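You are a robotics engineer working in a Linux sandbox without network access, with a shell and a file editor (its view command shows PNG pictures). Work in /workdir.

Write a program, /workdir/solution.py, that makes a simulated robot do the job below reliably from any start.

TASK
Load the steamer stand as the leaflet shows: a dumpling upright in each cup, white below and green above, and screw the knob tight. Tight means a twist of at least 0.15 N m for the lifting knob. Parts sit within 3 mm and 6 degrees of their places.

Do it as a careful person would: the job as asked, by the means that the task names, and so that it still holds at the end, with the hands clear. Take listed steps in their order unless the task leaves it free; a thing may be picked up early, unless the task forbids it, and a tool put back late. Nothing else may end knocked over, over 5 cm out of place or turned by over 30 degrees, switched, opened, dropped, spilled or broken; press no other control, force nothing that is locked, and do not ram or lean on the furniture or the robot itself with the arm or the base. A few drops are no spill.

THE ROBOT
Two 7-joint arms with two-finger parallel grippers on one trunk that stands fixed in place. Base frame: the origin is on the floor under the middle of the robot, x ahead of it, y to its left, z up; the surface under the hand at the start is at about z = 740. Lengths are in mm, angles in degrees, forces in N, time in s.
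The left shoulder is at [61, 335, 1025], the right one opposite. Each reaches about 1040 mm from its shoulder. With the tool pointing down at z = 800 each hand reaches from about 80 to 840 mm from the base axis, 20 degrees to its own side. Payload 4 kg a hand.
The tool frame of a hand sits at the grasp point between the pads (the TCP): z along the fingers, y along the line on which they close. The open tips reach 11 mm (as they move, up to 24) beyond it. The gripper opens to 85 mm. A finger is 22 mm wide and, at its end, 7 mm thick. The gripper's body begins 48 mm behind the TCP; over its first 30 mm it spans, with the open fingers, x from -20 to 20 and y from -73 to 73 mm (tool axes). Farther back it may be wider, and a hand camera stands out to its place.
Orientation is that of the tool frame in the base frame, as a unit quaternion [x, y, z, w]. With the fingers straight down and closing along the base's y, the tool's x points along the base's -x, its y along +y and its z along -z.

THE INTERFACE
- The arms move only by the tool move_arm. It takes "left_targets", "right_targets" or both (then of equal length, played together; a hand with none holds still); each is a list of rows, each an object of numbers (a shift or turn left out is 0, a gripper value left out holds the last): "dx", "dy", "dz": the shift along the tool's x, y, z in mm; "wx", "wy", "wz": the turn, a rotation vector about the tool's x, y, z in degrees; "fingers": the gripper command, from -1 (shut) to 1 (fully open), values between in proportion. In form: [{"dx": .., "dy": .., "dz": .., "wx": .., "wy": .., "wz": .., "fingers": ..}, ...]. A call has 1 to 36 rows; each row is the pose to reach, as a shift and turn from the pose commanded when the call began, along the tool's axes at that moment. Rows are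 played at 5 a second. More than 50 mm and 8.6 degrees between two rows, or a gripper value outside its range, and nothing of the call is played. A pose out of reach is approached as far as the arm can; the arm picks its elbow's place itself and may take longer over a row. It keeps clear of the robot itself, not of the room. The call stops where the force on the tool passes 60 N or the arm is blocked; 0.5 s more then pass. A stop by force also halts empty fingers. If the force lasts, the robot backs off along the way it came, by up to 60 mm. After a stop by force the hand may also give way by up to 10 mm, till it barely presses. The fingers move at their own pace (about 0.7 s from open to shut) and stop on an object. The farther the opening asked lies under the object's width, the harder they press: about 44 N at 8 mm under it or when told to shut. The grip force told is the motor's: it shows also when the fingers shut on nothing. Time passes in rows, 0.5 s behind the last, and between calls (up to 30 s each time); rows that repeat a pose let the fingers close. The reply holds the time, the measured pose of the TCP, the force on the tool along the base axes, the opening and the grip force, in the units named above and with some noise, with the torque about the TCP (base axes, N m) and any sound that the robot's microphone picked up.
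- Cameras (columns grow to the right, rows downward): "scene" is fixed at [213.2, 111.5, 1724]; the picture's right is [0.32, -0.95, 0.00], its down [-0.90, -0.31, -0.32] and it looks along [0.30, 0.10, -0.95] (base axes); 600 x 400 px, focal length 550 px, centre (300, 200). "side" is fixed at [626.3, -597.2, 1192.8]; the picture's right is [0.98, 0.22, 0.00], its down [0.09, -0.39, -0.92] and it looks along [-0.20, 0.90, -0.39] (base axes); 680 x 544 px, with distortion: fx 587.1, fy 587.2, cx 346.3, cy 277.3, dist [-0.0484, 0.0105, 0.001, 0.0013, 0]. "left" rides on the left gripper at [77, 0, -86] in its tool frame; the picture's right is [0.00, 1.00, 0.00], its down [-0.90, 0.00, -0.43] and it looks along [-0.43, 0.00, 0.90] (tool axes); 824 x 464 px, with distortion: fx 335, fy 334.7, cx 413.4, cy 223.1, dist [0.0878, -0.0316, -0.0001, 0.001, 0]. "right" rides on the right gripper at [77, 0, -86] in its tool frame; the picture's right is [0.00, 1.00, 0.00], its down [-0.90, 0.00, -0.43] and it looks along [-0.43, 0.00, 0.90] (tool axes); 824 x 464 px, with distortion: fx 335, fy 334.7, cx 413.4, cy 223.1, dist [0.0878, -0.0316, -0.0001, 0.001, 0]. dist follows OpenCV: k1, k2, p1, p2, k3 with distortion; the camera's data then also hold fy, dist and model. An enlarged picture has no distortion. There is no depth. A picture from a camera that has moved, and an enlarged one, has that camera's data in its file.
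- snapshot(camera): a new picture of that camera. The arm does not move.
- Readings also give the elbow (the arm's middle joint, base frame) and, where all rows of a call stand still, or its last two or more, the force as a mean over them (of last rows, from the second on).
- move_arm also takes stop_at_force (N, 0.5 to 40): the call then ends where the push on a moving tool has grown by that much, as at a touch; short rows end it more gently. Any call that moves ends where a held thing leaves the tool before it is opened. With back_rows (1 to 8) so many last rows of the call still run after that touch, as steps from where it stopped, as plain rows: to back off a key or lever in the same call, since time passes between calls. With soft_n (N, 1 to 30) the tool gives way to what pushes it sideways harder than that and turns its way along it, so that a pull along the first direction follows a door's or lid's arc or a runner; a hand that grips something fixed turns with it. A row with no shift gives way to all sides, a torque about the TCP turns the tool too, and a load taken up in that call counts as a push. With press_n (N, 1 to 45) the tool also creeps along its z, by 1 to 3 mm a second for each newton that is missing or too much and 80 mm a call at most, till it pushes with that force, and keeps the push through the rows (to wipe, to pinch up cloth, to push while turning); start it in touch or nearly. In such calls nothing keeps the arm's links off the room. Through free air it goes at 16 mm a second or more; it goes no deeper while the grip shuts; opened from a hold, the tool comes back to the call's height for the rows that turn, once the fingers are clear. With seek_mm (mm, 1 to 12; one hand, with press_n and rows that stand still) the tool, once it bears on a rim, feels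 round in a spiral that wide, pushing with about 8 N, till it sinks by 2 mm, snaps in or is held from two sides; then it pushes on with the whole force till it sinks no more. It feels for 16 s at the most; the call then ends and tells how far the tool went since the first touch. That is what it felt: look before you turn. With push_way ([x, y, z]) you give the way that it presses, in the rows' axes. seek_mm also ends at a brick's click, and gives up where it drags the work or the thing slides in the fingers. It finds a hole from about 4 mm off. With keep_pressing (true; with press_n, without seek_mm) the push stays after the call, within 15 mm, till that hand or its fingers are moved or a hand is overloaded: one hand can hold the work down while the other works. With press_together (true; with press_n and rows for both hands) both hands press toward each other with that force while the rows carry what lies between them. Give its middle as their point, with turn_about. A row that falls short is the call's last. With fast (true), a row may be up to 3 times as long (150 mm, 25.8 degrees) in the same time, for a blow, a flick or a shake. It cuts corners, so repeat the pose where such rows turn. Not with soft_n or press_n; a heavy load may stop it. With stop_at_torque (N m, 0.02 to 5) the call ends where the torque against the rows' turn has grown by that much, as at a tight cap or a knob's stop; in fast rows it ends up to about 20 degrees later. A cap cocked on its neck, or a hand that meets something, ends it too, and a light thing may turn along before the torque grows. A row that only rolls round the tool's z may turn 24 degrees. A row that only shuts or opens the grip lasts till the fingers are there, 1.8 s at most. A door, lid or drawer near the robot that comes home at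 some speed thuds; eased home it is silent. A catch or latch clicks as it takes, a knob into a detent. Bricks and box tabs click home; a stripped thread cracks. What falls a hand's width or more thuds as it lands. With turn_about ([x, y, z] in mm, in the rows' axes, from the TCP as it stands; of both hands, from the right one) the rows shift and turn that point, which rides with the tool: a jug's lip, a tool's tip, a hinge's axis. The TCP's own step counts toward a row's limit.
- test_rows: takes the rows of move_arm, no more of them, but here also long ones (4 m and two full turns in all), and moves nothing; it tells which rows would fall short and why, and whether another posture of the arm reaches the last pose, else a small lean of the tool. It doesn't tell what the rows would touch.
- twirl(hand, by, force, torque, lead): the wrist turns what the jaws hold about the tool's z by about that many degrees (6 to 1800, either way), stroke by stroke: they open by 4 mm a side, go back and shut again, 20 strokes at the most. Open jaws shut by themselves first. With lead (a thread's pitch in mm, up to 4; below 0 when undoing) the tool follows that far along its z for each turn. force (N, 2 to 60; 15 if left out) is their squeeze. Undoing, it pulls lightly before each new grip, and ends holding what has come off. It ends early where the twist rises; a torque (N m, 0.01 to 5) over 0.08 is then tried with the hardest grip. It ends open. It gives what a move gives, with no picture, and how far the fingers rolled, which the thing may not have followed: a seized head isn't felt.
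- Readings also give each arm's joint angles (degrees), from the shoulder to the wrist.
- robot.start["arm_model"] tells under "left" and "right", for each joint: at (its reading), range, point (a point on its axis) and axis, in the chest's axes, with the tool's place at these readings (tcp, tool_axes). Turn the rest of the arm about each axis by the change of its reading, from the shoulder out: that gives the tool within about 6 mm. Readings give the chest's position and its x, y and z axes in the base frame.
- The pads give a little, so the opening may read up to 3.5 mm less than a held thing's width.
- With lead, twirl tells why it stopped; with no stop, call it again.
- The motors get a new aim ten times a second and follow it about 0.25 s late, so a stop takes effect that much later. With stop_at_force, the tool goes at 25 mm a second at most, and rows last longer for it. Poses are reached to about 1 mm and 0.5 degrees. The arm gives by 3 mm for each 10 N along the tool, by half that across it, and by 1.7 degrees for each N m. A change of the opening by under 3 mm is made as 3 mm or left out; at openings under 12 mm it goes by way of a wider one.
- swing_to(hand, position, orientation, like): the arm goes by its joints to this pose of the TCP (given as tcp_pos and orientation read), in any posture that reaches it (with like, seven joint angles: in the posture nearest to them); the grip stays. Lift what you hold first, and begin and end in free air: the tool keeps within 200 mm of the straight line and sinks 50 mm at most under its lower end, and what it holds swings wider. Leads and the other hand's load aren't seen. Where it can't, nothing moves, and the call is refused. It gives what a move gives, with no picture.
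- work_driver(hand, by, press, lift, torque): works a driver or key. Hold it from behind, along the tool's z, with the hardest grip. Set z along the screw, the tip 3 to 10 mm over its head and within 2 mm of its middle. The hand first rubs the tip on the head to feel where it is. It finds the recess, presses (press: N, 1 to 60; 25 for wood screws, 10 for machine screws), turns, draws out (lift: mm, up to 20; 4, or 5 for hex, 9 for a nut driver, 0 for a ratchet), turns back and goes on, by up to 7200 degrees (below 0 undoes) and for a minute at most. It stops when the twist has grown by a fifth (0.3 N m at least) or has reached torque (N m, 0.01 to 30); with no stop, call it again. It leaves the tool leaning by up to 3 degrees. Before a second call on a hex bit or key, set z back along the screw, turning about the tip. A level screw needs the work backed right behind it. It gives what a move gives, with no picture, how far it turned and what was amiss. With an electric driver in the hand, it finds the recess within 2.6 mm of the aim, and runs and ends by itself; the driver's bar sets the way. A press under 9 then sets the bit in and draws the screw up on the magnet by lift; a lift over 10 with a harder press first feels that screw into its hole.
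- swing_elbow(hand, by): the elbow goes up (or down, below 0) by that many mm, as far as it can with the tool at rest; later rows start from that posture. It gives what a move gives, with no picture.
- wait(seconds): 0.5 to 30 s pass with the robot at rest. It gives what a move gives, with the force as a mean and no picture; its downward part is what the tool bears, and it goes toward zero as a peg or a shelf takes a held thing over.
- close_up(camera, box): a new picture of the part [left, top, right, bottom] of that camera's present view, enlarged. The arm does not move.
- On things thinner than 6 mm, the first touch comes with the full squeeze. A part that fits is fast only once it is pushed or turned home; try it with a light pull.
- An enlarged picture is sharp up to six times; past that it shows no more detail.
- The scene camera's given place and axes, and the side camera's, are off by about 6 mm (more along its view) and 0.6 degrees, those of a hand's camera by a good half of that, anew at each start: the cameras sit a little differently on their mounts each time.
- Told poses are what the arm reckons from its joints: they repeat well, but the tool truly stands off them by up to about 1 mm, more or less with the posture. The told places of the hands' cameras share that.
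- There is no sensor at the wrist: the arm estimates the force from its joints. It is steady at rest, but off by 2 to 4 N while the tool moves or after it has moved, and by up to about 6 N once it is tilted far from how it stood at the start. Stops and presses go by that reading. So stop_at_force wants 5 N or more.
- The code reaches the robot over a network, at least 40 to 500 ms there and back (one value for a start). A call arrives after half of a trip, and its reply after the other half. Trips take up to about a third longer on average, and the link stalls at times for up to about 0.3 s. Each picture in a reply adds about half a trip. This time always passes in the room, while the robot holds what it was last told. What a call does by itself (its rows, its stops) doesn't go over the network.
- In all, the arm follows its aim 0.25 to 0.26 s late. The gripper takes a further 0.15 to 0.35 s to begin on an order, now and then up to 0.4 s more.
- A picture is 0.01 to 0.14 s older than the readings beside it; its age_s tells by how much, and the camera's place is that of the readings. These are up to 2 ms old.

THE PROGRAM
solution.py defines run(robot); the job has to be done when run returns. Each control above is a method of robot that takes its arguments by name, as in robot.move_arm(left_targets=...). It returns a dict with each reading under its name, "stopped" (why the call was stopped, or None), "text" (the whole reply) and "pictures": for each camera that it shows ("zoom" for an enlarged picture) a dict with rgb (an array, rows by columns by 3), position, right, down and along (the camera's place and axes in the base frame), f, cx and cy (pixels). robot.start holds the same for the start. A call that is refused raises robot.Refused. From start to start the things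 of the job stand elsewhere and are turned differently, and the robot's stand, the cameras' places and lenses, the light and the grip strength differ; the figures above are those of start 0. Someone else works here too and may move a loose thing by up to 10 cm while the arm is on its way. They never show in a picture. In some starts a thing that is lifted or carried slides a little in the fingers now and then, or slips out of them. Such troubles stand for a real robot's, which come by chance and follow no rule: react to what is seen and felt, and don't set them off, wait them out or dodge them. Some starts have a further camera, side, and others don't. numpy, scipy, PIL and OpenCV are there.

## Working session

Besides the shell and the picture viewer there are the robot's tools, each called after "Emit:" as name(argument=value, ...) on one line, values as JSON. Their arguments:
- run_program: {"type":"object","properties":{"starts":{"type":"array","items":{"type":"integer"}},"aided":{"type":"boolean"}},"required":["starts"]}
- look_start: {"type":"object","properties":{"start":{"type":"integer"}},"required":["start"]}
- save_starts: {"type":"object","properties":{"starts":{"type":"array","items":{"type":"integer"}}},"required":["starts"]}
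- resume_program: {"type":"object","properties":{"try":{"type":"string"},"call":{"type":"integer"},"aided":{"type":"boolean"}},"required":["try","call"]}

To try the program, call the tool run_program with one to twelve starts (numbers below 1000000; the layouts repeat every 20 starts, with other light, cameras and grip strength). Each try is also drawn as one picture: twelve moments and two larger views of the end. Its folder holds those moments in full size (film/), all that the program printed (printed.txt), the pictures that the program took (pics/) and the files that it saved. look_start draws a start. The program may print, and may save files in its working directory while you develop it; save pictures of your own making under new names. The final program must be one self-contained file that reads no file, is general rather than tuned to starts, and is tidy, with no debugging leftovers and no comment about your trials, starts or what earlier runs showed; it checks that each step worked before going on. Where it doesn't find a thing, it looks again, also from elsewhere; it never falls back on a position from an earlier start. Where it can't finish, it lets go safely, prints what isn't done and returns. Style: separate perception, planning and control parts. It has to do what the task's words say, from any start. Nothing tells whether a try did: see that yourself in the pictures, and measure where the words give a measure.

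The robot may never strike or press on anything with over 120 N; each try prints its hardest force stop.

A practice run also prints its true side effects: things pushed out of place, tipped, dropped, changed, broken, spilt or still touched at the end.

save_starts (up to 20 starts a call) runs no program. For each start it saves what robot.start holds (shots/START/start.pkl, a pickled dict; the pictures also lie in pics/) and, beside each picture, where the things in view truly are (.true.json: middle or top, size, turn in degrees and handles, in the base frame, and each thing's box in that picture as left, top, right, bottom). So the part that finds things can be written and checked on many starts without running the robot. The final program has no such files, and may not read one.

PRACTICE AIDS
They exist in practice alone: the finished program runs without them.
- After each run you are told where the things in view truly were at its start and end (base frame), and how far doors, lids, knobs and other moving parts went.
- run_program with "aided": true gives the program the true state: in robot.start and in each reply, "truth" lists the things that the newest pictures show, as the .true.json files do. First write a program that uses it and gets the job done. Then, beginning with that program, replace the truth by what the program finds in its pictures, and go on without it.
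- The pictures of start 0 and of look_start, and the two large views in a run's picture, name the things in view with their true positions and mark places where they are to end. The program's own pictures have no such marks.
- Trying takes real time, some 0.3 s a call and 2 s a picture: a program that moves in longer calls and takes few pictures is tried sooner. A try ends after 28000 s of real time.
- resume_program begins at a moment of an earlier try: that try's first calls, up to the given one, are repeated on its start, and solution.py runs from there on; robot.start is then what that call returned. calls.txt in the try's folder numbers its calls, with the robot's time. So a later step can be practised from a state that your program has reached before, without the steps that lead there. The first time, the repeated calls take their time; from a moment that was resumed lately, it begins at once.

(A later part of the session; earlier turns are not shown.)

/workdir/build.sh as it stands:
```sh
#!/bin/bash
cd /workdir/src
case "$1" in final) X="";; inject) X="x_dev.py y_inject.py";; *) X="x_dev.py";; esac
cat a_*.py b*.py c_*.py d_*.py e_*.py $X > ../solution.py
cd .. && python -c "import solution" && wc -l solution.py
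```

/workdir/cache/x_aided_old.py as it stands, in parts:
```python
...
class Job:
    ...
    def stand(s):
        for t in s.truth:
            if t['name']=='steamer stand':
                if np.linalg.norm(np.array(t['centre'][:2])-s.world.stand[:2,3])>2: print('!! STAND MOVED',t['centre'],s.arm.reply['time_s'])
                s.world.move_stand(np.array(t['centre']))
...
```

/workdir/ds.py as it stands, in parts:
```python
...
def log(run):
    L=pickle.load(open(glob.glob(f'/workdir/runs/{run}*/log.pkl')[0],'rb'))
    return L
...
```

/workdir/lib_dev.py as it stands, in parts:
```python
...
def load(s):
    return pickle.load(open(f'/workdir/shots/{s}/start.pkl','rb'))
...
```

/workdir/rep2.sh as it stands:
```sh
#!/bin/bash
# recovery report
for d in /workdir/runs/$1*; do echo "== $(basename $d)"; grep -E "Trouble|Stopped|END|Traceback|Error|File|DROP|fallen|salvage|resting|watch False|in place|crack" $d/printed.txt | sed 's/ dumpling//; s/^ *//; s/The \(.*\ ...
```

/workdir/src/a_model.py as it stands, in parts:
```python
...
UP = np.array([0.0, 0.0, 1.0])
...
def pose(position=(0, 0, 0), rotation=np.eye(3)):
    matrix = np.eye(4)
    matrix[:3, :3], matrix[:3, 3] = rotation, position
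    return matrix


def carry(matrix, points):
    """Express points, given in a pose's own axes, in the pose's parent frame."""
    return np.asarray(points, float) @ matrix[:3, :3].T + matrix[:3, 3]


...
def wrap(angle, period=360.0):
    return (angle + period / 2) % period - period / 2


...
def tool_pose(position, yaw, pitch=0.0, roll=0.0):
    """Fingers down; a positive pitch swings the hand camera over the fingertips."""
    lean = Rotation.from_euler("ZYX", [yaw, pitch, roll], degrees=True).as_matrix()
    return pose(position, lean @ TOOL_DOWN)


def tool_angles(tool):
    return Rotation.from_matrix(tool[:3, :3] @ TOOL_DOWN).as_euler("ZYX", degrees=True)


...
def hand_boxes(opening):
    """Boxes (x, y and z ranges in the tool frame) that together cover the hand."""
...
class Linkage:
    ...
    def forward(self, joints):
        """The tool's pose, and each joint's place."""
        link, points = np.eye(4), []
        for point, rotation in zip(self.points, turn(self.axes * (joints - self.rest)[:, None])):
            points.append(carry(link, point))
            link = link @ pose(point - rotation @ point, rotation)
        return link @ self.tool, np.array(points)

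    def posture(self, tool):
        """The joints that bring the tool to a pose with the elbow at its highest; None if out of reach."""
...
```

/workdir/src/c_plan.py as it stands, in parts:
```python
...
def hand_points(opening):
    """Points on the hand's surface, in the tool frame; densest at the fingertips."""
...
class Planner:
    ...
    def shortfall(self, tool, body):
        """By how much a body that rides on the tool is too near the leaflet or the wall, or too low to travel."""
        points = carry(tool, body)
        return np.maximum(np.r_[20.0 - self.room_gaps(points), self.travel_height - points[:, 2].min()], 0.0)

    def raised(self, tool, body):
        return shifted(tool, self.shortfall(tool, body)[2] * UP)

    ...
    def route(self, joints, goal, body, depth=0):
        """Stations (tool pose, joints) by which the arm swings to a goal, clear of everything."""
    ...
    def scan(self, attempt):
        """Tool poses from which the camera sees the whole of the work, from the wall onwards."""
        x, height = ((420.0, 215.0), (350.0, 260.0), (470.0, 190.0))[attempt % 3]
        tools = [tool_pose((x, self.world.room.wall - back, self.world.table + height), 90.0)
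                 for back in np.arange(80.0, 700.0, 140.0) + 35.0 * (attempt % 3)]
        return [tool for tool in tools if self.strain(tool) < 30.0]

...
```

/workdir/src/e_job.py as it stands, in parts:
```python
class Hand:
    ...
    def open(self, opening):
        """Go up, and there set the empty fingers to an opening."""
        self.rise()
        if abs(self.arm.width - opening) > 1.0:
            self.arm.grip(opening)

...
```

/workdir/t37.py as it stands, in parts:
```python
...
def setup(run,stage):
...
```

View /workdir/runs/029_start32/film.png

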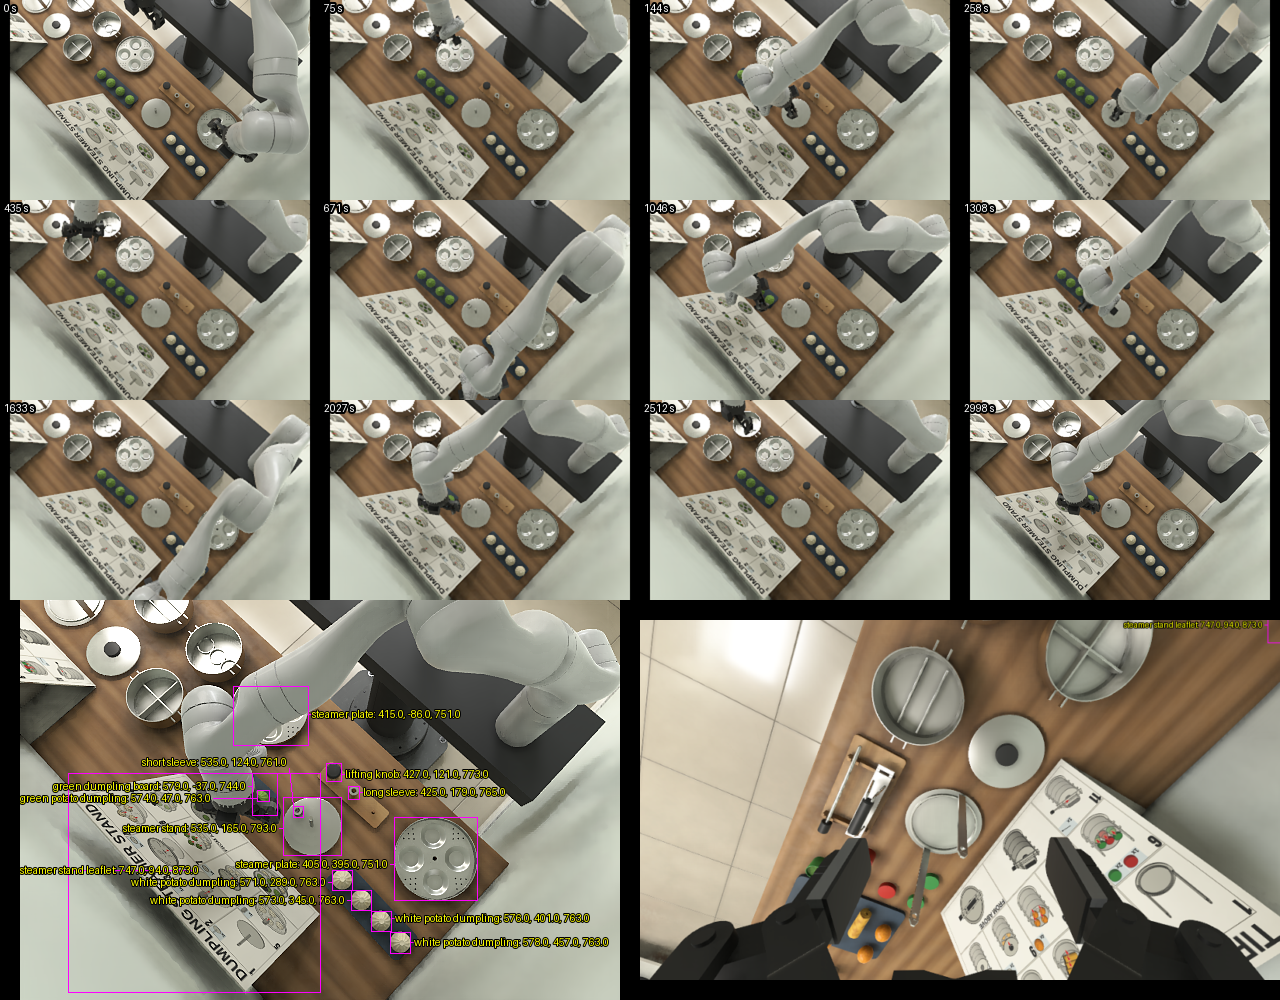

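```bash
cd /workdir; python - <<'E'
import json,glob,numpy as np
for s in range(20):
    T={}
    for f in glob.glob(f'shots/{s}/pics/*.true.json')+glob.glob(f'shots/{s}/*.true.json'):
        d=json.load(open(f))
        d=d if isinstance(d,list) else d.get('things',d)
        for t in d: T[(t['name'],tuple(t.get('centre',t.get('middle',[0]))))]=t
    lf=[(k[1],t.get('yaw'),t.get('size')) for k,t in T.items() if 'stand leaflet' in k[0]]
    P=np.array([k[1] for k in T if any(w in k[0] for w in('potato','steamer plate','sleeve','lifting'))or k[0]=='steamer stand'])
    print(s,lf,P[:,0].min(),P[:,0].max(),P[:,1].min(),P[:,1].max())
E
grep -v "^ *$" runs/029_start24/printed.txt | grep -n -E "salvage|stop:|Trouble|DROP" | cut -c1-250 | head -24
```

```text
0 [] 385.0 584.0 -109.0 454.0
1 [] 352.0 584.0 -9.0 539.0
2 [] 281.0 469.0 -86.0 494.0
3 [] 298.0 544.0 -111.0 453.0
4 [] 350.0 585.0 -149.0 470.0
5 [] 247.0 484.0 -109.0 439.0
6 [] 369.0 534.0 -109.0 472.0
7 [] 383.0 587.0 -35.0 560.0
8 [] 363.0 579.0 -158.0 443.0
9 [] 379.0 584.0 -109.0 467.0
10 [] 284.0 484.0 -109.0 439.0
11 [] 415.0 604.0 -148.0 455.0
12 [] 405.0 583.0 -121.0 457.0
13 [] 272.0 487.0 -149.0 439.0
14 [] 264.0 492.0 -10.0 551.0
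15 [] 252.0 484.0 -109.0 439.0
16 [] 281.0 498.0 -107.0 464.0
17 [] 334.0 541.0 -125.0 440.0
18 [] 406.0 584.0 -109.0 439.0
19 [] 267.0 484.0 -117.0 439.0
17:   #40 t=94.1 move_arm stop: None | thud | tcp [563.7, 155.1, 903.5] w 31.6 f 0.1 F [1.0, -0.9, 1.0]
18:DROP short sleeve over [564. 155. 904.]
19:Trouble: the short sleeve slipped out of the fingers.
26:     salvage short sleeve tilt 90 ang [-175.   42.    0.] w 21.0 gap 5.6 slide False
28:   #81 t=245.0 move_arm stop: stopped in row 24 (left hand): the force on the tool changed by as muc | None | tcp [624.1, 199.3, 784.1] w 30.4 f 0.0 F [0.8, 1.1, 2.1]
29:   #82 t=246.3 move_arm stop: stopped in row 3 (left hand): the force on the tool changed by as much | None | tcp [624.2, 200.3, 783.5] w 30.4 f 0.0 F [0.4, 2.5, 2.5]
30:Trouble: something is in the hand's way.
37:     salvage short sleeve tilt 90 ang [-175.   42.    0.] w 21.0 gap 5.6 slide False
39:   #120 t=399.1 move_arm stop: stopped in row 24 (left hand): the force on the tool changed by as muc | None | tcp [624.4, 200.7, 784.0] w 29.9 f 0.0 F [0.5, 2.9, 0.6]
40:   #121 t=400.3 move_arm stop: stopped in row 2 (left hand): the force on the tool changed by as much | None | tcp [624.4, 200.6, 784.1] w 29.9 f 0.0 F [1.5, 1.7, 0.7]
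41:Trouble: something is in the hand's way.
48:     salvage short sleeve tilt 90 ang [-175.   42.    0.] w 21.0 gap 5.5 slide False
50:   #160 t=553.6 move_arm stop: stopped in row 24 (left hand): the force on the tool changed by as muc | None | tcp [624.7, 200.0, 784.2] w 29.9 f 0.0 F [1.5, 2.4, 2.4]
51:   #161 t=555.0 move_arm stop: stopped in row 3 (left hand): the force on the tool changed by as much | None | tcp [624.0, 200.5, 784.3] w 29.9 f 0.1 F [0.0, 1.0, -0.8]
52:Trouble: something is in the hand's way.
59:     salvage short sleeve tilt 90 ang [-176.   42.    0.] w 21.1 gap 5.3 slide False
61:   #200 t=708.6 move_arm stop: stopped in row 24 (left hand): the force on the tool changed by as muc | None | tcp [624.8, 199.8, 783.6] w 29.9 f 0.1 F [2.0, 2.9, 2.9]
62:   #201 t=709.9 move_arm stop: stopped in row 2 (left hand): the force on the tool changed by as much | None | tcp [624.7, 199.2, 784.0] w 29.9 f 0.1 F [1.3, 0.9, 2.6]
63:Trouble: something is in the hand's way.
70:     salvage short sleeve tilt 90 ang [-175.   42.    0.] w 21.0 gap 6.0 slide False
72:   #239 t=858.9 move_arm stop: stopped in row 24 (left hand): the force on the tool changed by as muc | None | tcp [624.6, 199.8, 784.5] w 30.4 f 0.1 F [1.5, 1.8, 2.0]
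73:   #240 t=860.2 move_arm stop: stopped in row 3 (left hand): the force on the tool changed by as much | None | tcp [624.6, 199.6, 784.6] w 30.4 f 0.1 F [0.7, 3.3, 1.2]
74:Trouble: something is in the hand's way.
81:     salvage short sleeve tilt 90 ang [-175.   42.    0.] w 21.0 gap 5.7 slide False
```

```bash
cd /workdir; cp solution.py cache/inject_029.py; ./build.sh; cat >> solution.py <<'E'
def run(robot):
    s=robot.start
    print({k:v for k,v in s.items() if k.startswith('left')})
    print(s['text'][:600])
E
```

```text
2184 solution.py
```

Emit:
resume_program(try="runs/029_start21", call=308, aided=true)

```text
start 21: the program ran to its end; ended at 770 s after 0 calls; force stops 0; side effects: none; picture: runs/030_start21/film.png
truly, at the start (base frame, mm): steamer stand middle [502.0, 265.0, 793.0], turned -92.0 degrees; short sleeve middle [352.0, 309.0, 758.0], turned -83.0 degrees; steamer plate middle [443.0, 500.0, 751.0], turned -87.0 degrees; white potato dumpling middle [584.0, 539.0, 763.0], turned -90.0 degrees; white potato dumpling middle [584.0, 483.0, 763.0], turned -53.0 degrees; white potato dumpling middle [584.0, 427.0, 763.0], turned -16.0 degrees; white potato dumpling middle [584.0, 371.0, 763.0], turned 21.0 degrees; long sleeve middle [359.0, 252.0, 765.0], turned -83.0 degrees; steamer plate middle [422.0, 54.0, 751.0], turned -86.0 degrees; green potato dumpling middle [584.0, 159.0, 763.0], turned -90.0 degrees; green potato dumpling middle [584.0, 103.0, 763.0], turned -53.0 degrees; green potato dumpling middle [584.0, 47.0, 763.0], turned -16.0 degrees; green potato dumpling middle [584.0, -9.0, 763.0], turned 21.0 degrees; lifting knob middle [366.0, 194.0, 773.0], turned -83.0 degrees; white dumpling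 board middle [584.0, 455.0, 744.0], turned -90.0 degrees; three well tin middle [410.0, -165.0, 764.0], turned -90.0 degrees
truly, at the end (base frame, mm): steamer stand middle [502.0, 265.0, 793.0], turned -92.0 degrees; short sleeve middle [502.0, 265.0, 762.0], turned 171.0 degrees; steamer plate middle [503.0, 265.0, 783.0], turned -89.0 degrees; white potato dumpling middle [584.0, 539.0, 763.0], turned -90.0 degrees; white potato dumpling middle [455.0, 510.0, 755.0], turned -84.0 degrees; white potato dumpling middle [470.0, 228.0, 790.0], turned -29.0 degrees; white potato dumpling middle [536.0, 299.0, 790.0], turned 6.0 degrees; long sleeve middle [359.0, 252.0, 765.0], turned -84.0 degrees; steamer plate middle [422.0, 54.0, 751.0], turned -86.0 degrees; green potato dumpling middle [584.0, 159.0, 763.0], turned -90.0 degrees; green potato dumpling middle [584.0, 103.0, 763.0], turned -53.0 degrees; green potato dumpling middle [584.0, 47.0, 763.0], turned -16.0 degrees; green potato dumpling middle [584.0, -9.0, 763.0], turned 21.0 degrees; lifting knob middle [366.0, 194.0, 773.0], turned -83.0 degrees; white dumpling board middle [584.0, 455.0, 744.0], turned -90.0 degrees; peg board middle [359.0, 252.0, 750.0], turned -83.0 degrees
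{'left_tcp_pos': [458.8, 503.0, 889.6], 'left_orientation': [0.626, 0.624, 0.331, -0.331], 'left_contact_force': [-0.9, 3.0, -1.2], 'left_mean force': [-0.98, 3.05, -1.31], 'left_wrist_torque': [0.09, -0.03, -0.02], 'left_width': 85.2, 'left_grasp_force': 0.1, 'left_joint angles': [45.9, 50.7, 52.4, 115.5, 30.2, 37.3, -120.1], 'left_elbow': [294.9, 99.0, 1287.1]}
time_s: 769.8
left_tcp_pos: [458.8, 503.0, 889.6]
left_orientation: [0.626, 0.624, 0.331, -0.331]
left_contact_force: [-0.9, 3.0, -1.2]
left_mean force: [-0.98, 3.05, -1.31]
left_wrist_torque: [0.09, -0.03, -0.02]
left_width: 85.2
left_grasp_force: 0.1
left_joint angles: [45.9, 50.7, 52.4, 115.5, 30.2, 37.3, -120.1]
left_elbow: [294.9, 99.0, 1287.1]
right_tcp_pos: [479.0, -444.9, 1074.7]
right_orientation: [0.534, 0.846, 0.002, -0.001]
right_contact_force: [-0.3, -2.2, 1.8]
right_mean force: [-0.36, -2.29, 1.81]
right_wrist_torque: [0.46, 0.14, 0.01]
right_width: 85.2
right_grasp_force: 0.1
ri
```

```bash
cd /workdir; for s in 23 25 26; do ./rep2.sh 029_start$s 110 | grep -v "^#[0-9]* fallen.* s=0.[0-4]" | head -60; done
```

```text
== 029_start23
DROP short sleeve tilt [298 219 903.]
Trouble: the short sleeve slipped out of the fingers.
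#63 fallen short sleeve at [298 219 762.] 3v s=0.72 -> [298 219 759.] err [0.8 0.2 0.7] tilt 0.1/0
+short sleeve +plate +white +white +white +white +long sleeve 
DROP plate top [ 306 -121 906.]
Trouble: the plate slipped out of the fingers.
+plate +green 
DROP green tilt [534 25 905.]
Trouble: the green slipped out of the fingers.
#368 fallen green at [594 -2 762.] 3v s=0.78 -> [592 -4 760.] err [ 0.4 -0.2 1.5] tilt 88.8/87
+green +green 
#427 fallen green at [592 -4 760.] 3v s=0.81 -> [593 -4 761.] err [ 0.7 -0.2 1.7] tilt 89.5/87
salvage green tilt 89 ang [2 0 0.] w 35.5 gap 11.7 slide False
take green ang [2 0 0.] w 35.5 gap 11.7 slide False watch False
resting [405 2 772.] ang [ 90 -44 0.] tilt 48
#455 fallen green at [407 18 761.] 3v s=0.92 -> [403 4 755.] err [-0.2 0.6 -0.2] tilt 1.0/0
#462 fallen green at [403 4 755.] 3v s=0.95 -> [403 4 755.] err [-0.1 0.6 0.2] tilt 2.0/0
take green ang [135 0 0.] w 36.2 gap 37.4 slide False watch False
DROP green tilt [414 19 905.]
Trouble: the green slipped out of the fingers.
#503 fallen green at [478 -65 762.] 3v s=0.69 -> [479 -62 756.] err [-0 0.5 0.5] tilt 128.9/128
#510 fallen green at [479 -62 756.] 3v s=0.68 -> [479 -62 756.] err [0.1 0.4 0.8] tilt 127.5/128
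salvage green tilt 128 ang [71 42 0.] w 36.2 gap 14.6 slide False
take green ang [71 42 0.] w 36.2 gap 14.6 slide False watch False
resting [ 438 -100 771.] ang [-150 -44 0.] tilt 42
#538 fallen green at [ 424 -108 760.] 3v s=0.93 -> [446 -98 755.] err [0.1 0.1 0.2] tilt 0.2/0
#545 fallen green at [446 -98 755.] 3v s=0.90 -> [446 -98 755.] err [0.3 0.2 0.1] tilt 2.9/0
take green ang [135 0 0.] w 36.2 gap 99.0 slide False watch False
+green 
DROP knob tilt [323 106 929.]
Trouble: the knob slipped out of the fingers.
#722 fallen knob at [490 76 762.] 3v s=0.66 -> [479 68 754.] err [0.3 0.5 0.7] tilt 79.2/79
#728 fallen knob at [479 68 754.] 3v s=0.67 -> [479 68 754.] err [0.3 0.6 0.9] tilt 78.8/79
#734 fallen knob at [479 68 754.] 3v s=0.66 -> [479 67 754.] err [0.4 0.4 0.9] tilt 78.6/79
salvage knob tilt 79 ang [-143 55 -0.] w 31.8 gap -0.0 slide True
take knob ang [-143 55 -0.] w 31.8 gap -0.0 slide True watch False
resting [365 -56 770.] ang [30 48 0.] tilt 86
#762 fallen knob at [370 -53 753.] 3v s=0.70 -> [372 -52 753.] err [ 0.4 0.6 -0.5] tilt 79.9/79
salvage knob tilt 80 ang [ 30 -42 0.] w 31.8 gap 99.0 slide False
take knob ang [ 30 -42 0.] w 31.8 gap 99.0 slide False watch False
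resting [363 -46 796.] ang [135 38 -0.] tilt 1
Trouble: the knob is not where it was.
#810 fallen knob at [ 364 -100 762.] 3v s=0.74 -> [361 -99 766.] err [ 0.4 -0 0.7] tilt 179.8/180
#817 fallen knob at [361 -99 766.] 3v s=0.73 -> [361 -99 765.] err [0.5 0.2 0.4] tilt 179.8/180
salvage knob tilt 180 ang [ 94 -30 0.] w 31.7 gap 99.0 slide False
take knob ang [ 94 -30 0.] w 31.7 gap 99.0 slide False watch False
resting [ 317 -108 767.] ang [30 56 0.] tilt 86
#845 fallen knob at [ 316 -108 755.] 3v s=0.68 -> [ 323 -103 754.] err [ 0.5 0.5 -0.4] tilt 79.6/79
salvage knob tilt 80 ang [ 30 -42 -0.] w 31.8 gap 99.0 slide False
take knob ang [ 30 -42 -0.] w 31.8 gap 99.0 slide False watch False
resting [311 -99 795.] ang [120 40 0.] tilt 1
+knob 
Traceback (most recent call last):
File "solution.py", line 2168, in run
File "solution.py", line 2111, in run
File "solution.py", line 1897, in run
File "solution.py", line 1907, in insist
File "solution.py", line 2103, in tighten
File "solution.py", line 1855, in check_cups
== 029_start25
DROP short sleeve tilt [250 232 902.]
Trouble: the short sleeve slipped out of the fingers.
#64 fallen short sleeve at [248 234 761.] 3v s=0.68 -> [248 234 758.] err [ 0.5 -0.2 0.5] tilt 0.1/0
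+short sleeve +plate 
DROP white moving [468 246 898.]
Trouble: the white slipped out of the fingers.
#153 fallen white at [477 260 761.] 3v s=0.90 -> [477 260 763.] err [ 0.8 0 -0 ] tilt 2.5/0
+white +white 
DROP white top [485 383 899.]
Trouble: the white slipped out of the fingers.
#257 fallen white at [486 382 761.] 3v s=1.01 -> [486 382 763.] err [1.2 0.2 0.2] tilt 1.2/0
+white +white 
DROP long sleeve tilt [250 177 911.]
Trouble: the long sleeve slipped out of the fingers.
#344 fallen long sleeve at [248 176 761.] 3v s=0.65 -> [247 176 765.] err [ 0.5 -0.2 0 ] tilt 0.0/0
+long sleeve +plate 
DROP green tilt [462 88 904.]
Trouble: the green slipped out of the fingers.
#439 fallen green at [510 101 761.] 3v s=0.92 -> [510 102 755.] err [ 0.6 -0.3 -0.3] tilt 0.2/0
+green +green 
DROP green moving [457 25 899.]
Trouble: the green slipped out of the fingers.
#537 fallen green at [459 -15 761.] 3v s=0.93 -> [459 -15 763.] err [ 0.6 -0.7 -0.2] tilt 1.4/0
+green +green 
DROP knob moving [268 122 928.]
Trouble: the knob slipped out of the fingers.
#628 fallen knob at [ 237 -135 761.] 3v s=0.68 -> [ 224 -113 753.] err [ 0.4 -0.4 -1.1] tilt 79.6/79
#635 fallen knob at [ 224 -113 753.] 3v s=0.65 -> [ 224 -113 753.] err [ 0.4 -0.2 -0.6] tilt 78.3/79
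#642 fallen knob at [ 224 -113 753.] 3v s=0.66 -> [ 224 -113 753.] err [ 0.4 -0.3 -0.7] tilt 78.0/79
salvage knob tilt 78 ang [ 89 -15 0.] w 31.8 gap 17.7 slide False
take knob ang [ 89 -15 0.] w 31.8 gap 17.7 slide False watch False
resting [239 -96 772.] ang [ 15 -20 0.] tilt 85
#665 fallen knob at [262 -90 754.] 3v s=0.67 -> [263 -89 754.] err [ 0.1 -0.9 -0.3] tilt 79.2/79
salvage knob tilt 79 ang [ 14 -37 0.] w 31.8 gap 21.0 slide False
take knob ang [ 14 -37 0.] w 31.8 gap 21.0 slide False watch False
resting [254 -82 794.] ang [135 42 0.] tilt 1
+knob 
Traceback (most recent call last):
File "solution.py", line 2168, in run
File "solution.py", line 2111, in run
File "solution.py", line 1897, in run
File "solution.py", line 1907, in insist
File "solution.py", line 2103, in tighten
File "solution.py", line 1855, in check_cups
File "solution.py", line 1848, in sits
File "solution.py", line 1808, in sight_in_cup
File "solution.py", line 2151, in g
File "solution.py", line 2156, in <lambda>
IndexError: list index out of range
END 763 1687.4 tight False rolled 2169.0 elbow 403.2 322.9 wall 510.0 cpu 148
== 029_start26
+short sleeve +plate +white +white +white +white 
DROP long sleeve tilt [379 167 917.]
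Trouble: the long sleeve slipped out of the fingers.
#212 fallen long sleeve at [379 167 762.] 3v s=0.76 -> [379 167 766.] err [-0.1 0.3 1 ] tilt 0.1/0
+long sleeve 
DROP plate moving [379 -35 905.]
Trouble: the plate slipped out of the fingers.
Trouble: the plate slipped out of the fingers.
Trouble: the plate slipped out of the fingers.
+plate +green 
DROP green tilt [522 46 905.]
Trouble: the green slipped out of the fingers.
#421 fallen green at [543 23 762.] 3v s=1.02 -> [543 23 763.] err [ 0.2 0 -0.3] tilt 1.9/0
+green +green +green +knob 
Traceback (most recent call last):
File "solution.py", line 2168, in run
File "solution.py", line 2111, in run
File "solution.py", line 1897, in run
File "solution.py", line 1907, in insist
File "solution.py", line 2103, in tighten
File "solution.py", line 1855, in check_cups
File "solution.py", line 1848, in sits
File "solution.py", line 1808, in sight_in_cup
File "solution.py", line 2151, in g
File "solution.py", line 2156, in <lambda>
IndexError: list index out of range
END 575 1245.0 tight False rolled 2169.0 elbow 392.0 325.9 wall 513.0 cpu 73
```

```bash
cd /workdir; grep -n -E "plate" runs/029_start26/printed.txt | grep -v "stock\|truth" | cut -c1-170 | awk 'NR>=12' | head -70; grep -n "stop:" runs/029_start26/printed.txt | cut -c1-220
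```

```text
28:     #66 plate see_load<check_load [0.3 0.3] err [-0.4  0.1  0.6] tilt 0.4/0
29:     #69 plate see_load<check_load [0.4 0. ] err [-0.  -0.3 -0.3] tilt 0.1/0
30:     #74 plate sight<seat [0.8 2.7] err [-0.2  0.2  0.7] tilt 0.1/0
31:The plate is in place.
37:     #92 plate sight<check_stand [0.3 0.1] err [-0.4  0.1  0.9] tilt 0.2/0
39:     #98 plate sight<check_stand [0.2 0.1] err [-0.4  0.1  0.8] tilt 0.2/0
47:     #116 plate sight<check_stand [0.3 0.1] err [-0.7  0.3  0.7] tilt 0.1/0
49:     #122 plate sight<check_stand [0.3 0.1] err [-0.5  0.2  0.6] tilt 0.1/0
57:     #140 plate sight<check_stand [0.5 0. ] err [-0.   0.1  1. ] tilt 0.1/0
59:     #146 plate sight<check_stand [0.2 0. ] err [0.1 0.1 0.8] tilt 0.1/0
67:     #167 plate sight<check_stand [0.6 0.2] err [-0.5 -0.   0.6] tilt 0.3/0
69:     #173 plate sight<check_stand [0.3 0.2] err [-0.8  0.1  0.5] tilt 0.3/0
80:     #204 plate sight<check_stand [0.5 0.1] err [-0.4 -0.   0.3] tilt 0.2/0
81:     #206 plate sight<check_stand [0.2 0.1] err [-0.2  0.   0.8] tilt 0.2/0
94:     #227 plate sight<check_stand [0.6 0.1] err [-0.5  0.4  0.9] tilt 0.2/0
96:     #234 plate sight<check_stand [0.4 0.1] err [-0.5  0.1  0.9] tilt 0.1/0
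99:     #239 plate sight<check_stand [0.3 0.1] err [-0.2  0.1  0.6] tilt 0.2/0
104:     #243 plate sight<follow [0.3 0.1] err [ 0.1 -0.  -0.4] tilt 0.1/0
105:     take plate ang [134.  -0.   0.] w 3.3 gap 99.0 slide False watch True
106:     #245 plate sight<follow [0.1 0. ] err [ 0.2  0.1 -0.4] tilt 0.2/0
107:     #247 plate sight<follow [0.1 0. ] err [ 0.2  0.  -0.3] tilt 0.1/0
108:     #251 plate see_load<check_load [2.6 1.4] err [-0.1  0.6  0.6] tilt 1.7/2
110:DROP plate moving [379. -35. 905.]
111:Trouble: the plate slipped out of the fingers.
112:     #269 plate sight<check_stand [0.3 0. ] err [-0.3 -0.1  0.8] tilt 0.1/0
113:     #271 plate sight<check_stand [0.3 0.2] err [-0.4  0.2  0.7] tilt 0.3/0
120:     #277 plate sight<follow [0.4 0.1] err [-0.7  0.5 -0.2] tilt 0.2/0
121:     take plate ang [133.  -0.  -0.] w 3.3 gap 99.0 slide False watch True
122:     #279 plate sight<follow [0.4 0. ] err [-0.5  0.2 -0.1] tilt 0.2/0
123:     #281 plate sight<follow [0.2 0.1] err [-0.7  0.3 -0.1] tilt 0.1/0
125:Trouble: the plate slipped out of the fingers.
126:     #296 plate sight<check_stand [0.5 0.2] err [-0.1 -0.2  0.9] tilt 0.3/0
127:     #298 plate sight<check_stand [0.4 0.1] err [-0.4  0.2  0.6] tilt 0.2/0
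134:     #304 plate sight<follow [0.3 0.1] err [-0.2  0.4 -0.3] tilt 0.1/0
135:     take plate ang [132.  -0.  -0.] w 3.3 gap 99.0 slide False watch True
136:     #306 plate sight<follow [0.1 0.1] err [-0.2  0.4 -0.4] tilt 0.2/0
137:     #308 plate sight<follow [0.2 0.1] err [-0.2  0.5 -0.4] tilt 0.1/0
139:Trouble: the plate slipped out of the fingers.
140:     #324 plate sight<check_stand [0.2 0. ] err [-0.1  0.1  0.7] tilt 0.1/0
141:     #326 plate sight<check_stand [0.3 0.1] err [-0.4  0.1  0.7] tilt 0.2/0
148:     #332 plate sight<follow [0.4 0.1] err [-0.5  0.1 -0.1] tilt 0.1/0
149:     take plate ang [133.  -0.   0.] w 3.3 gap 99.0 slide False watch True
150:     #334 plate sight<follow [0.2 0.1] err [-0.3  0.1 -0.2] tilt 0.1/0
151:     #336 plate sight<follow [0.2 0.1] err [-0.4  0.  -0.1] tilt 0.1/0
152:     #340 plate see_load<check_load [3.4 1.8] err [-0.1  0.2  0.7] tilt 1.5/2
153:     #343 plate sight<check_stand [0.3 0.1] err [-0.4  0.2  0.9] tilt 0.1/0
154:     #345 plate see_load<check_load [0.6 0.1] err [0.3 0.  0.2] tilt 0.2/0
155:     #348 plate see_load<check_load [0.7 0.1] err [-0.2  0.  -0. ] tilt 0.2/0
156:     #353 plate sight<seat [0.7 2.6] err [-0.3  0.2  0.9] tilt 0.2/0
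157:The plate is in place.
163:     #371 plate sight<check_stand [0.2 0.1] err [-0.5  0.3  0.9] tilt 0.2/0
165:     #377 plate sight<check_stand [0.3 0.1] err [-0.5  0.2  0.7] tilt 0.1/0
177:     #413 plate sight<check_stand [0.7 0.1] err [-0.3  0.3  0.3] tilt 0.2/0
178:     #415 plate sight<check_stand [0.2 0.1] err [-0.2  0.4  0.8] tilt 0.2/0
188:     #440 plate sight<check_stand [0.7 0.2] err [-0.8  0.3  0.5] tilt 0.2/0
190:     #446 plate sight<check_stand [0.5 0.2] err [-0.4  0.1  0.7] tilt 0.2/0
198:     #464 plate sight<check_stand [0.3 0.1] err [-0.2  0.3  1.1] tilt 0.1/0
200:     #470 plate sight<check_stand [0.2 0.1] err [-0.2  0.3  1.1] tilt 0.1/0
210:     #490 plate sight<check_stand [0.5 0.1] err [-0.6  0.3  0.8] tilt 0.1/0
212:     #496 plate sight<check_stand [0.4 0.1] err [-0.3  0.3  0.7] tilt 0.1/0
220:     #512 plate sight<check_stand [0.2 0.2] err [-0.5  0.3  0.9] tilt 0.1/0
223:     #519 plate sight<check_stand [0.1 0.2] err [-0.5  0.3  1. ] tilt 0.1/0
226:     #522 plate sight<check_stand [0.2 0.2] err [-0.4  0.2  0.8] tilt 0.2/0
229:     #575 plate sight<check_stand [0.7 2.3] err [0.5 0.8 0.8] tilt 0.2/0
77:   #188 t=345.8 move_arm stop: None | thud | tcp [379.4, 166.6, 916.6] w 30.7 f 0.0 F [-1.0, 1.0, -0.3]
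109:   #252 t=482.0 move_arm stop: None | thud | tcp [378.4, -34.4, 905.3] w 14.9 f 0.1 F [-1.6, 0.3, -0.6]
124:   #284 t=538.5 move_arm stop: stopped in row 14 (left hand): the held thing left the tool; the comma | None | tcp [358.0, -74.5, 905.1] w 0.0 f 30.1 F [-1.3, 0.2, -0.4]
138:   #311 t=587.5 move_arm stop: stopped in row 7 (left hand): the held thing left the tool; the comman | None | tcp [292.5, -136.7, 832.1] w 0.0 f 29.1 F [-2.4, -1.5, -0.8]
173:   #396 t=725.5 move_arm stop: None | thud | tcp [521.6, 46.4, 905.3] w 49.6 f 0.0 F [-1.8, 1.0, -0.2]
207:   #485 t=885.4 move_arm stop: stopped in row 1 (left hand): the held thing left the tool; the comman | None | tcp [534.1, -108.3, 785.5] w 36.3 f 0.2 F [-3.3, -1.4, -0.5]
222:   #515 t=933.0 move_arm stop: stopped in row 6 (left hand): the force on the tool changed by as much | None | tcp [487.8, 165.4, 898.7] w 31.3 f 38.1 F [-2.2, -0.5, 1.6]
227:   #566 t=1217.3 twirl stop: the twist at the wrist rose to the torque asked for | None | tcp [488.3, 165.7, 892.0] w 45.6 f 0.1 F [-2.4, 0.8, 0.1]
```

```bash
cd /workdir; python - <<'E'
from ds import *
L=log('029_start26'); last=None
for e in L:
    T=[(t['name'][8:13],t['yaw'],int(t['centre'][2])) for t in e['truth'] if t['name'] in('steamer plate','steamer stand') and t['centre'][2]>760 and t['centre'][2]<840]
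    if T and T!=last: print(e['call'],e['tag'][:50],T); last=T
E
```

```text
5 looks_from<scan<survey<insist [('stand', -91.0, 793)]
74 inspect<fit_next<insist<run [('stand', -91.0, 793), ('plate', -93.0, 783)]
353 inspect<fit_next<insist<run [('stand', -91.0, 793), ('plate', -93.0, 783), ('plate', -93.0, 830)]
569 looks_from<knob_height<tighten<insist [('stand', -93.0, 793), ('plate', -95.0, 783), ('plate', -95.0, 830)]
```

```bash
cd /workdir; cat > t38.py <<'E'
import sys,glob
from ds import *
for d in sorted(glob.glob('/workdir/runs/'+sys.argv[1]+'*')):
    if not os.path.exists(d+'/log.pkl'): continue
    L=pickle.load(open(d+'/log.pkl','rb')); last=None; out=[]
    for e in L:
        T=[(t['name'][8],int(t['yaw']) if 'stand' in t['name'] else int(wrap(t['yaw'],90))) for t in sorted(e['truth'],key=lambda t:(t['name']!='steamer stand',t['centre'][2])) if t['name'] in('steamer plate','steamer stand') and (t['name']=='steamer stand' or 'see_load' in e['tag'] or 'check_load' in e['tag'] or t['centre'][2]>760) and t['centre'][2]>760]
        if T and T!=last: out.append(f"#{e['call']}{e['tag'].split('<')[0][:4]}:"+''.join(f'{a}{b}' for a,b in T)); last=T
    print(d[14:],' '.join(out))
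E
python t38.py 027; python t38.py 029_start2[356] | cut -c1-600
```

```text
027_start10 #8look:s-90 #60chec:s-90p-21 #63look:s-90p0 #68chec:s-90p1 #73look:s-90p0 #117look:s-90p1 #222chec:s-90p1p-11 #225look:s-90p1p18 #227chec:s-90p1p-2 #232chec:s-90p1p1 #332look:s-90p0p0 #351look:s-90p1p0 #404look:s-91p0p0
027_start12 #4look:s-90 #55chec:s-90p-2 #58look:s-90p0 #135chec:s-90p1 #215chec:s-90p1p-2 #218look:s-90p1p21 #220chec:s-90p1p1 #352look:s-90p1p2
027_start13 #5look:s-91 #57chec:s-91p2 #60look:s-91p0 #187chec:s-91p0p-9 #190look:s-91p0p20 #192chec:s-91p0p0 #195chec:s-91p0p1 #200look:s-91p0p0
027_start14 #7look:s-89 #62chec:s-89p5 #65look:s-89p1 #67chec:s-89p0 #70chec:s-89p1 #75look:s-89p0 #203chec:s-89p0p5 #206look:s-89p0p18 #208chec:s-89p0p-2 #213chec:s-89p0p0
027_start15 #7look:s-91 #59chec:s-91p-3 #62look:s-91p0 #192chec:s-91p0p-1 #195look:s-91p0p21 #197chec:s-91p0p1 #200chec:s-91p0p0 #402look:s-93p-2p-2
027_start16 #7look:s-90 #58chec:s-90p13 #61look:s-90p0 #241chec:s-90p0p-2 #244look:s-90p0p20 #246chec:s-90p0p1 #249chec:s-90p0p0 #276look:s-90p0p1 #363look:s-90p1p1 #416look:s-92p-2p-1
027_start5 #7look:s88 #102chec:s88p-5 #105look:s88p0 #238chec:s88p0p16 #241look:s88p0p0
027_start9 #6look:s-90 #76chec:s-90p0 #236chec:s-90p0p6 #239look:s-90p0p0 #244chec:s-90p0p-1 #250look:s-90p0p0 #366look:s-90p0p-1
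029_start23 #5look:s-92 #99see_:s-92p0 #250see_:s-92p0p-5 #259look:s-92p0 #284see_:s-92p0p-6 #287look:s-92p0p40 #289see_:s-92p0p0 #889insp:s-90p2p1 #940look:s-92p-1p-1
029_start25 #5look:s88 #99see_:s88p-7 #102look:s88p0 #383see_:s88p0p15 #386look:s88p0p0 #562insp:s88p0p1 #757look:s87p0p0
029_start26 #5look:s-91 #61see_:s-91p-5 #64look:s-91p0 #74insp:s-91p-3 #251see_:s-91p-3p-2 #261look:s-91p-3 #340see_:s-91p-3p-2 #343look:s-91p-3p-3 #569look:s-93p-5p-5
```

Emit:
look_start(start=1)

```text
time_s: 0.0
left_tcp_pos: [435.0, 451.4, 1105.3]
left_orientation: [0.0, 1.0, 0.0, 0.0]
left_contact_force: [0.0, 0.0, 0.0]
left_wrist_torque: [0.0, 0.0, 0.0]
left_width: 85.1
left_grasp_force: 0.1
left_joint angles: [12.3, 12.1, 39.1, 84.2, -7.6, 86.4, -153.4]
left_elbow: [150.9, 317.1, 1434.9]
right_tcp_pos: [512.5, -475.3, 1030.5]
right_orientation: [0.001, 1.0, 0.0, 0.0]
right_contact_force: [0.0, 0.0, 0.0]
right_wrist_torque: [0.0, 0.0, 0.0]
right_width: 85.1
right_grasp_force: 0.1
right_joint angles: [14.3, 29.4, 53.3, 80.6, -23.5, 81.5, -141.3]
right_elbow: [267.0, -286.0, 1389.1]
chest position: [0.0, -0.1, 1024.7]
chest axes: [[1.0, 0.0, 0.0], [0.0, 1.0, 0.0], [0.0, 0.0, 1.0]]
pictures: runs/031_start1/pics/000_scene.png, runs/031_start1/pics/000_right.png, runs/031_start1/pics/000_left.png, runs/031_start1/pics/000_side.png
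```

```bash
cd /workdir; ls runs/031_start1/pics; python - <<'E'
import cv2
im=cv2.imread('runs/031_start1/pics/000_left.png'); print(im.shape)
cv2.imwrite('pics/z.png',cv2.resize(im,None,fx=1.6,fy=1.6,interpolation=cv2.INTER_CUBIC))
E
cat runs/031_start1/pics/000_left.json | head -c 1500
```

```text
000_left.json
000_left.png
000_right.json
000_right.png
000_scene.json
000_scene.png
000_side.json
000_side.png
(464, 824, 3)
{"position": [358.1, 451.2, 1191.4], "right": [-0.001, 1.0, -0.0006], "down": [0.9025, 0.0011, 0.4305], "along": [0.4305, -0.0001, -0.9025], "f": 335.0, "cx": 413.4, "cy": 223.1, "fy": 334.7, "dist": [0.0878, -0.0316, -0.0001, 0.001, 0], "model": "radial", "age_s": 0.043}
```

View /workdir/pics/z.png

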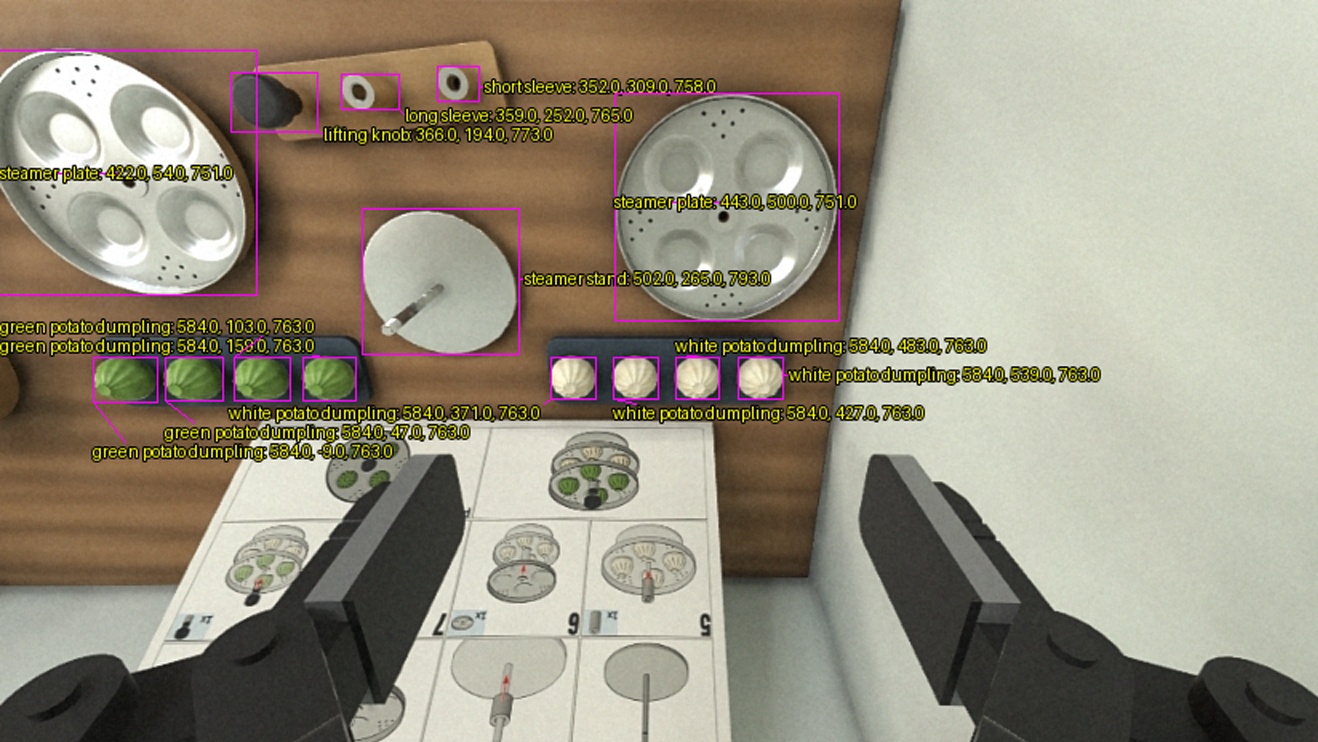

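```bash
cd /workdir; cat > t39.py <<'E'
from t37 import *
w,pl=setup('029_start21',4)
J=np.array([45.9, 50.7, 52.4, 115.5, 30.2, 37.3, -120.1]); T=pl.linkage.forward(J)[0]; body=hand_points(85)
print(np.round(T[:3,3]),np.round(tool_angles(T)),pl.shortfall(T,body),pl.linkage.posture(T), w.room.wall)
for g in pl.scan(0):
    g=pl.raised(g,body)
    try: print([np.round(s[0][:3,3]).tolist() for s in pl.route(J,g,body)])
    except Mishap as m: print(m, np.round(g[:3,3]))
last=pl.linkage.posture(g)
for s in np.linspace(0,1,9):
    t=pl.linkage.forward(J+(last-J)*s)[0]; print(np.round(t[:3,3]),np.round(tool_angles(t)),np.round(pl.shortfall(t,body)))
w,pl=setup('029_start24',0)
print(w.stand.pose[:3,3],w.room.leaflet_foot)
T=tool_pose((624.1,199.3,784.1),-175,42)
post=w.stand.pose[:3,3]+np.arange(60,107,2.)[:,None]*UP
P=carry(np.linalg.inv(T),post); B=np.array(hand_boxes(30)); o=np.maximum(B[...,0]-P[:,None],P[:,None]-B[...,1]); g=np.linalg.norm(np.maximum(o,0),axis=2)+np.minimum(o.max(2),0)
print(g.min()-4,np.unravel_index(g.argmin(),g.shape),P[-1])
E
python t39.py
```

```text
[459. 503. 890.] [-90.  56.  -0.] [0. 0. 0.] [  12.56159117   40.03097216    1.38663337  114.22002274   63.6291498    63.50660502 -151.32478835] 609.0
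the arm finds no way there [420. 529. 955.]
the arm finds no way there [420. 389. 955.]
the arm finds no way there [420. 249. 955.]
the arm finds no way there [420. 109. 955.]
the arm finds no way there [420. -31. 955.]
[459. 503. 890.] [-90.  56.  -0.] [0. 0. 0.]
[481. 449. 871.] [-120.   46.  -21.] [ 0.  0. 24.]
[498. 388. 858.] [-142.   33.  -30.] [ 0.  0. 44.]
[507. 321. 852.] [-160.   19.  -32.] [ 0.  0. 54.]
[508. 250. 854.] [-178.    7.  -29.] [ 0.  0. 50.]
[500. 177. 865.] [162.  -2. -22.] [ 0.  0. 34.]
[483. 104. 885.] [139.  -7. -14.] [0. 0. 7.]
[456.  33. 916.] [115.  -6.  -5.] [0. 0. 0.]
[420. -31. 955.] [90.  0. -0.] [0. 0. 0.]
[535. 165. 740.] 637.0
-15.23535728451077 (np.int64(23), np.int64(15)) [ -26.76464272   26.40390147 -107.39365851]
```

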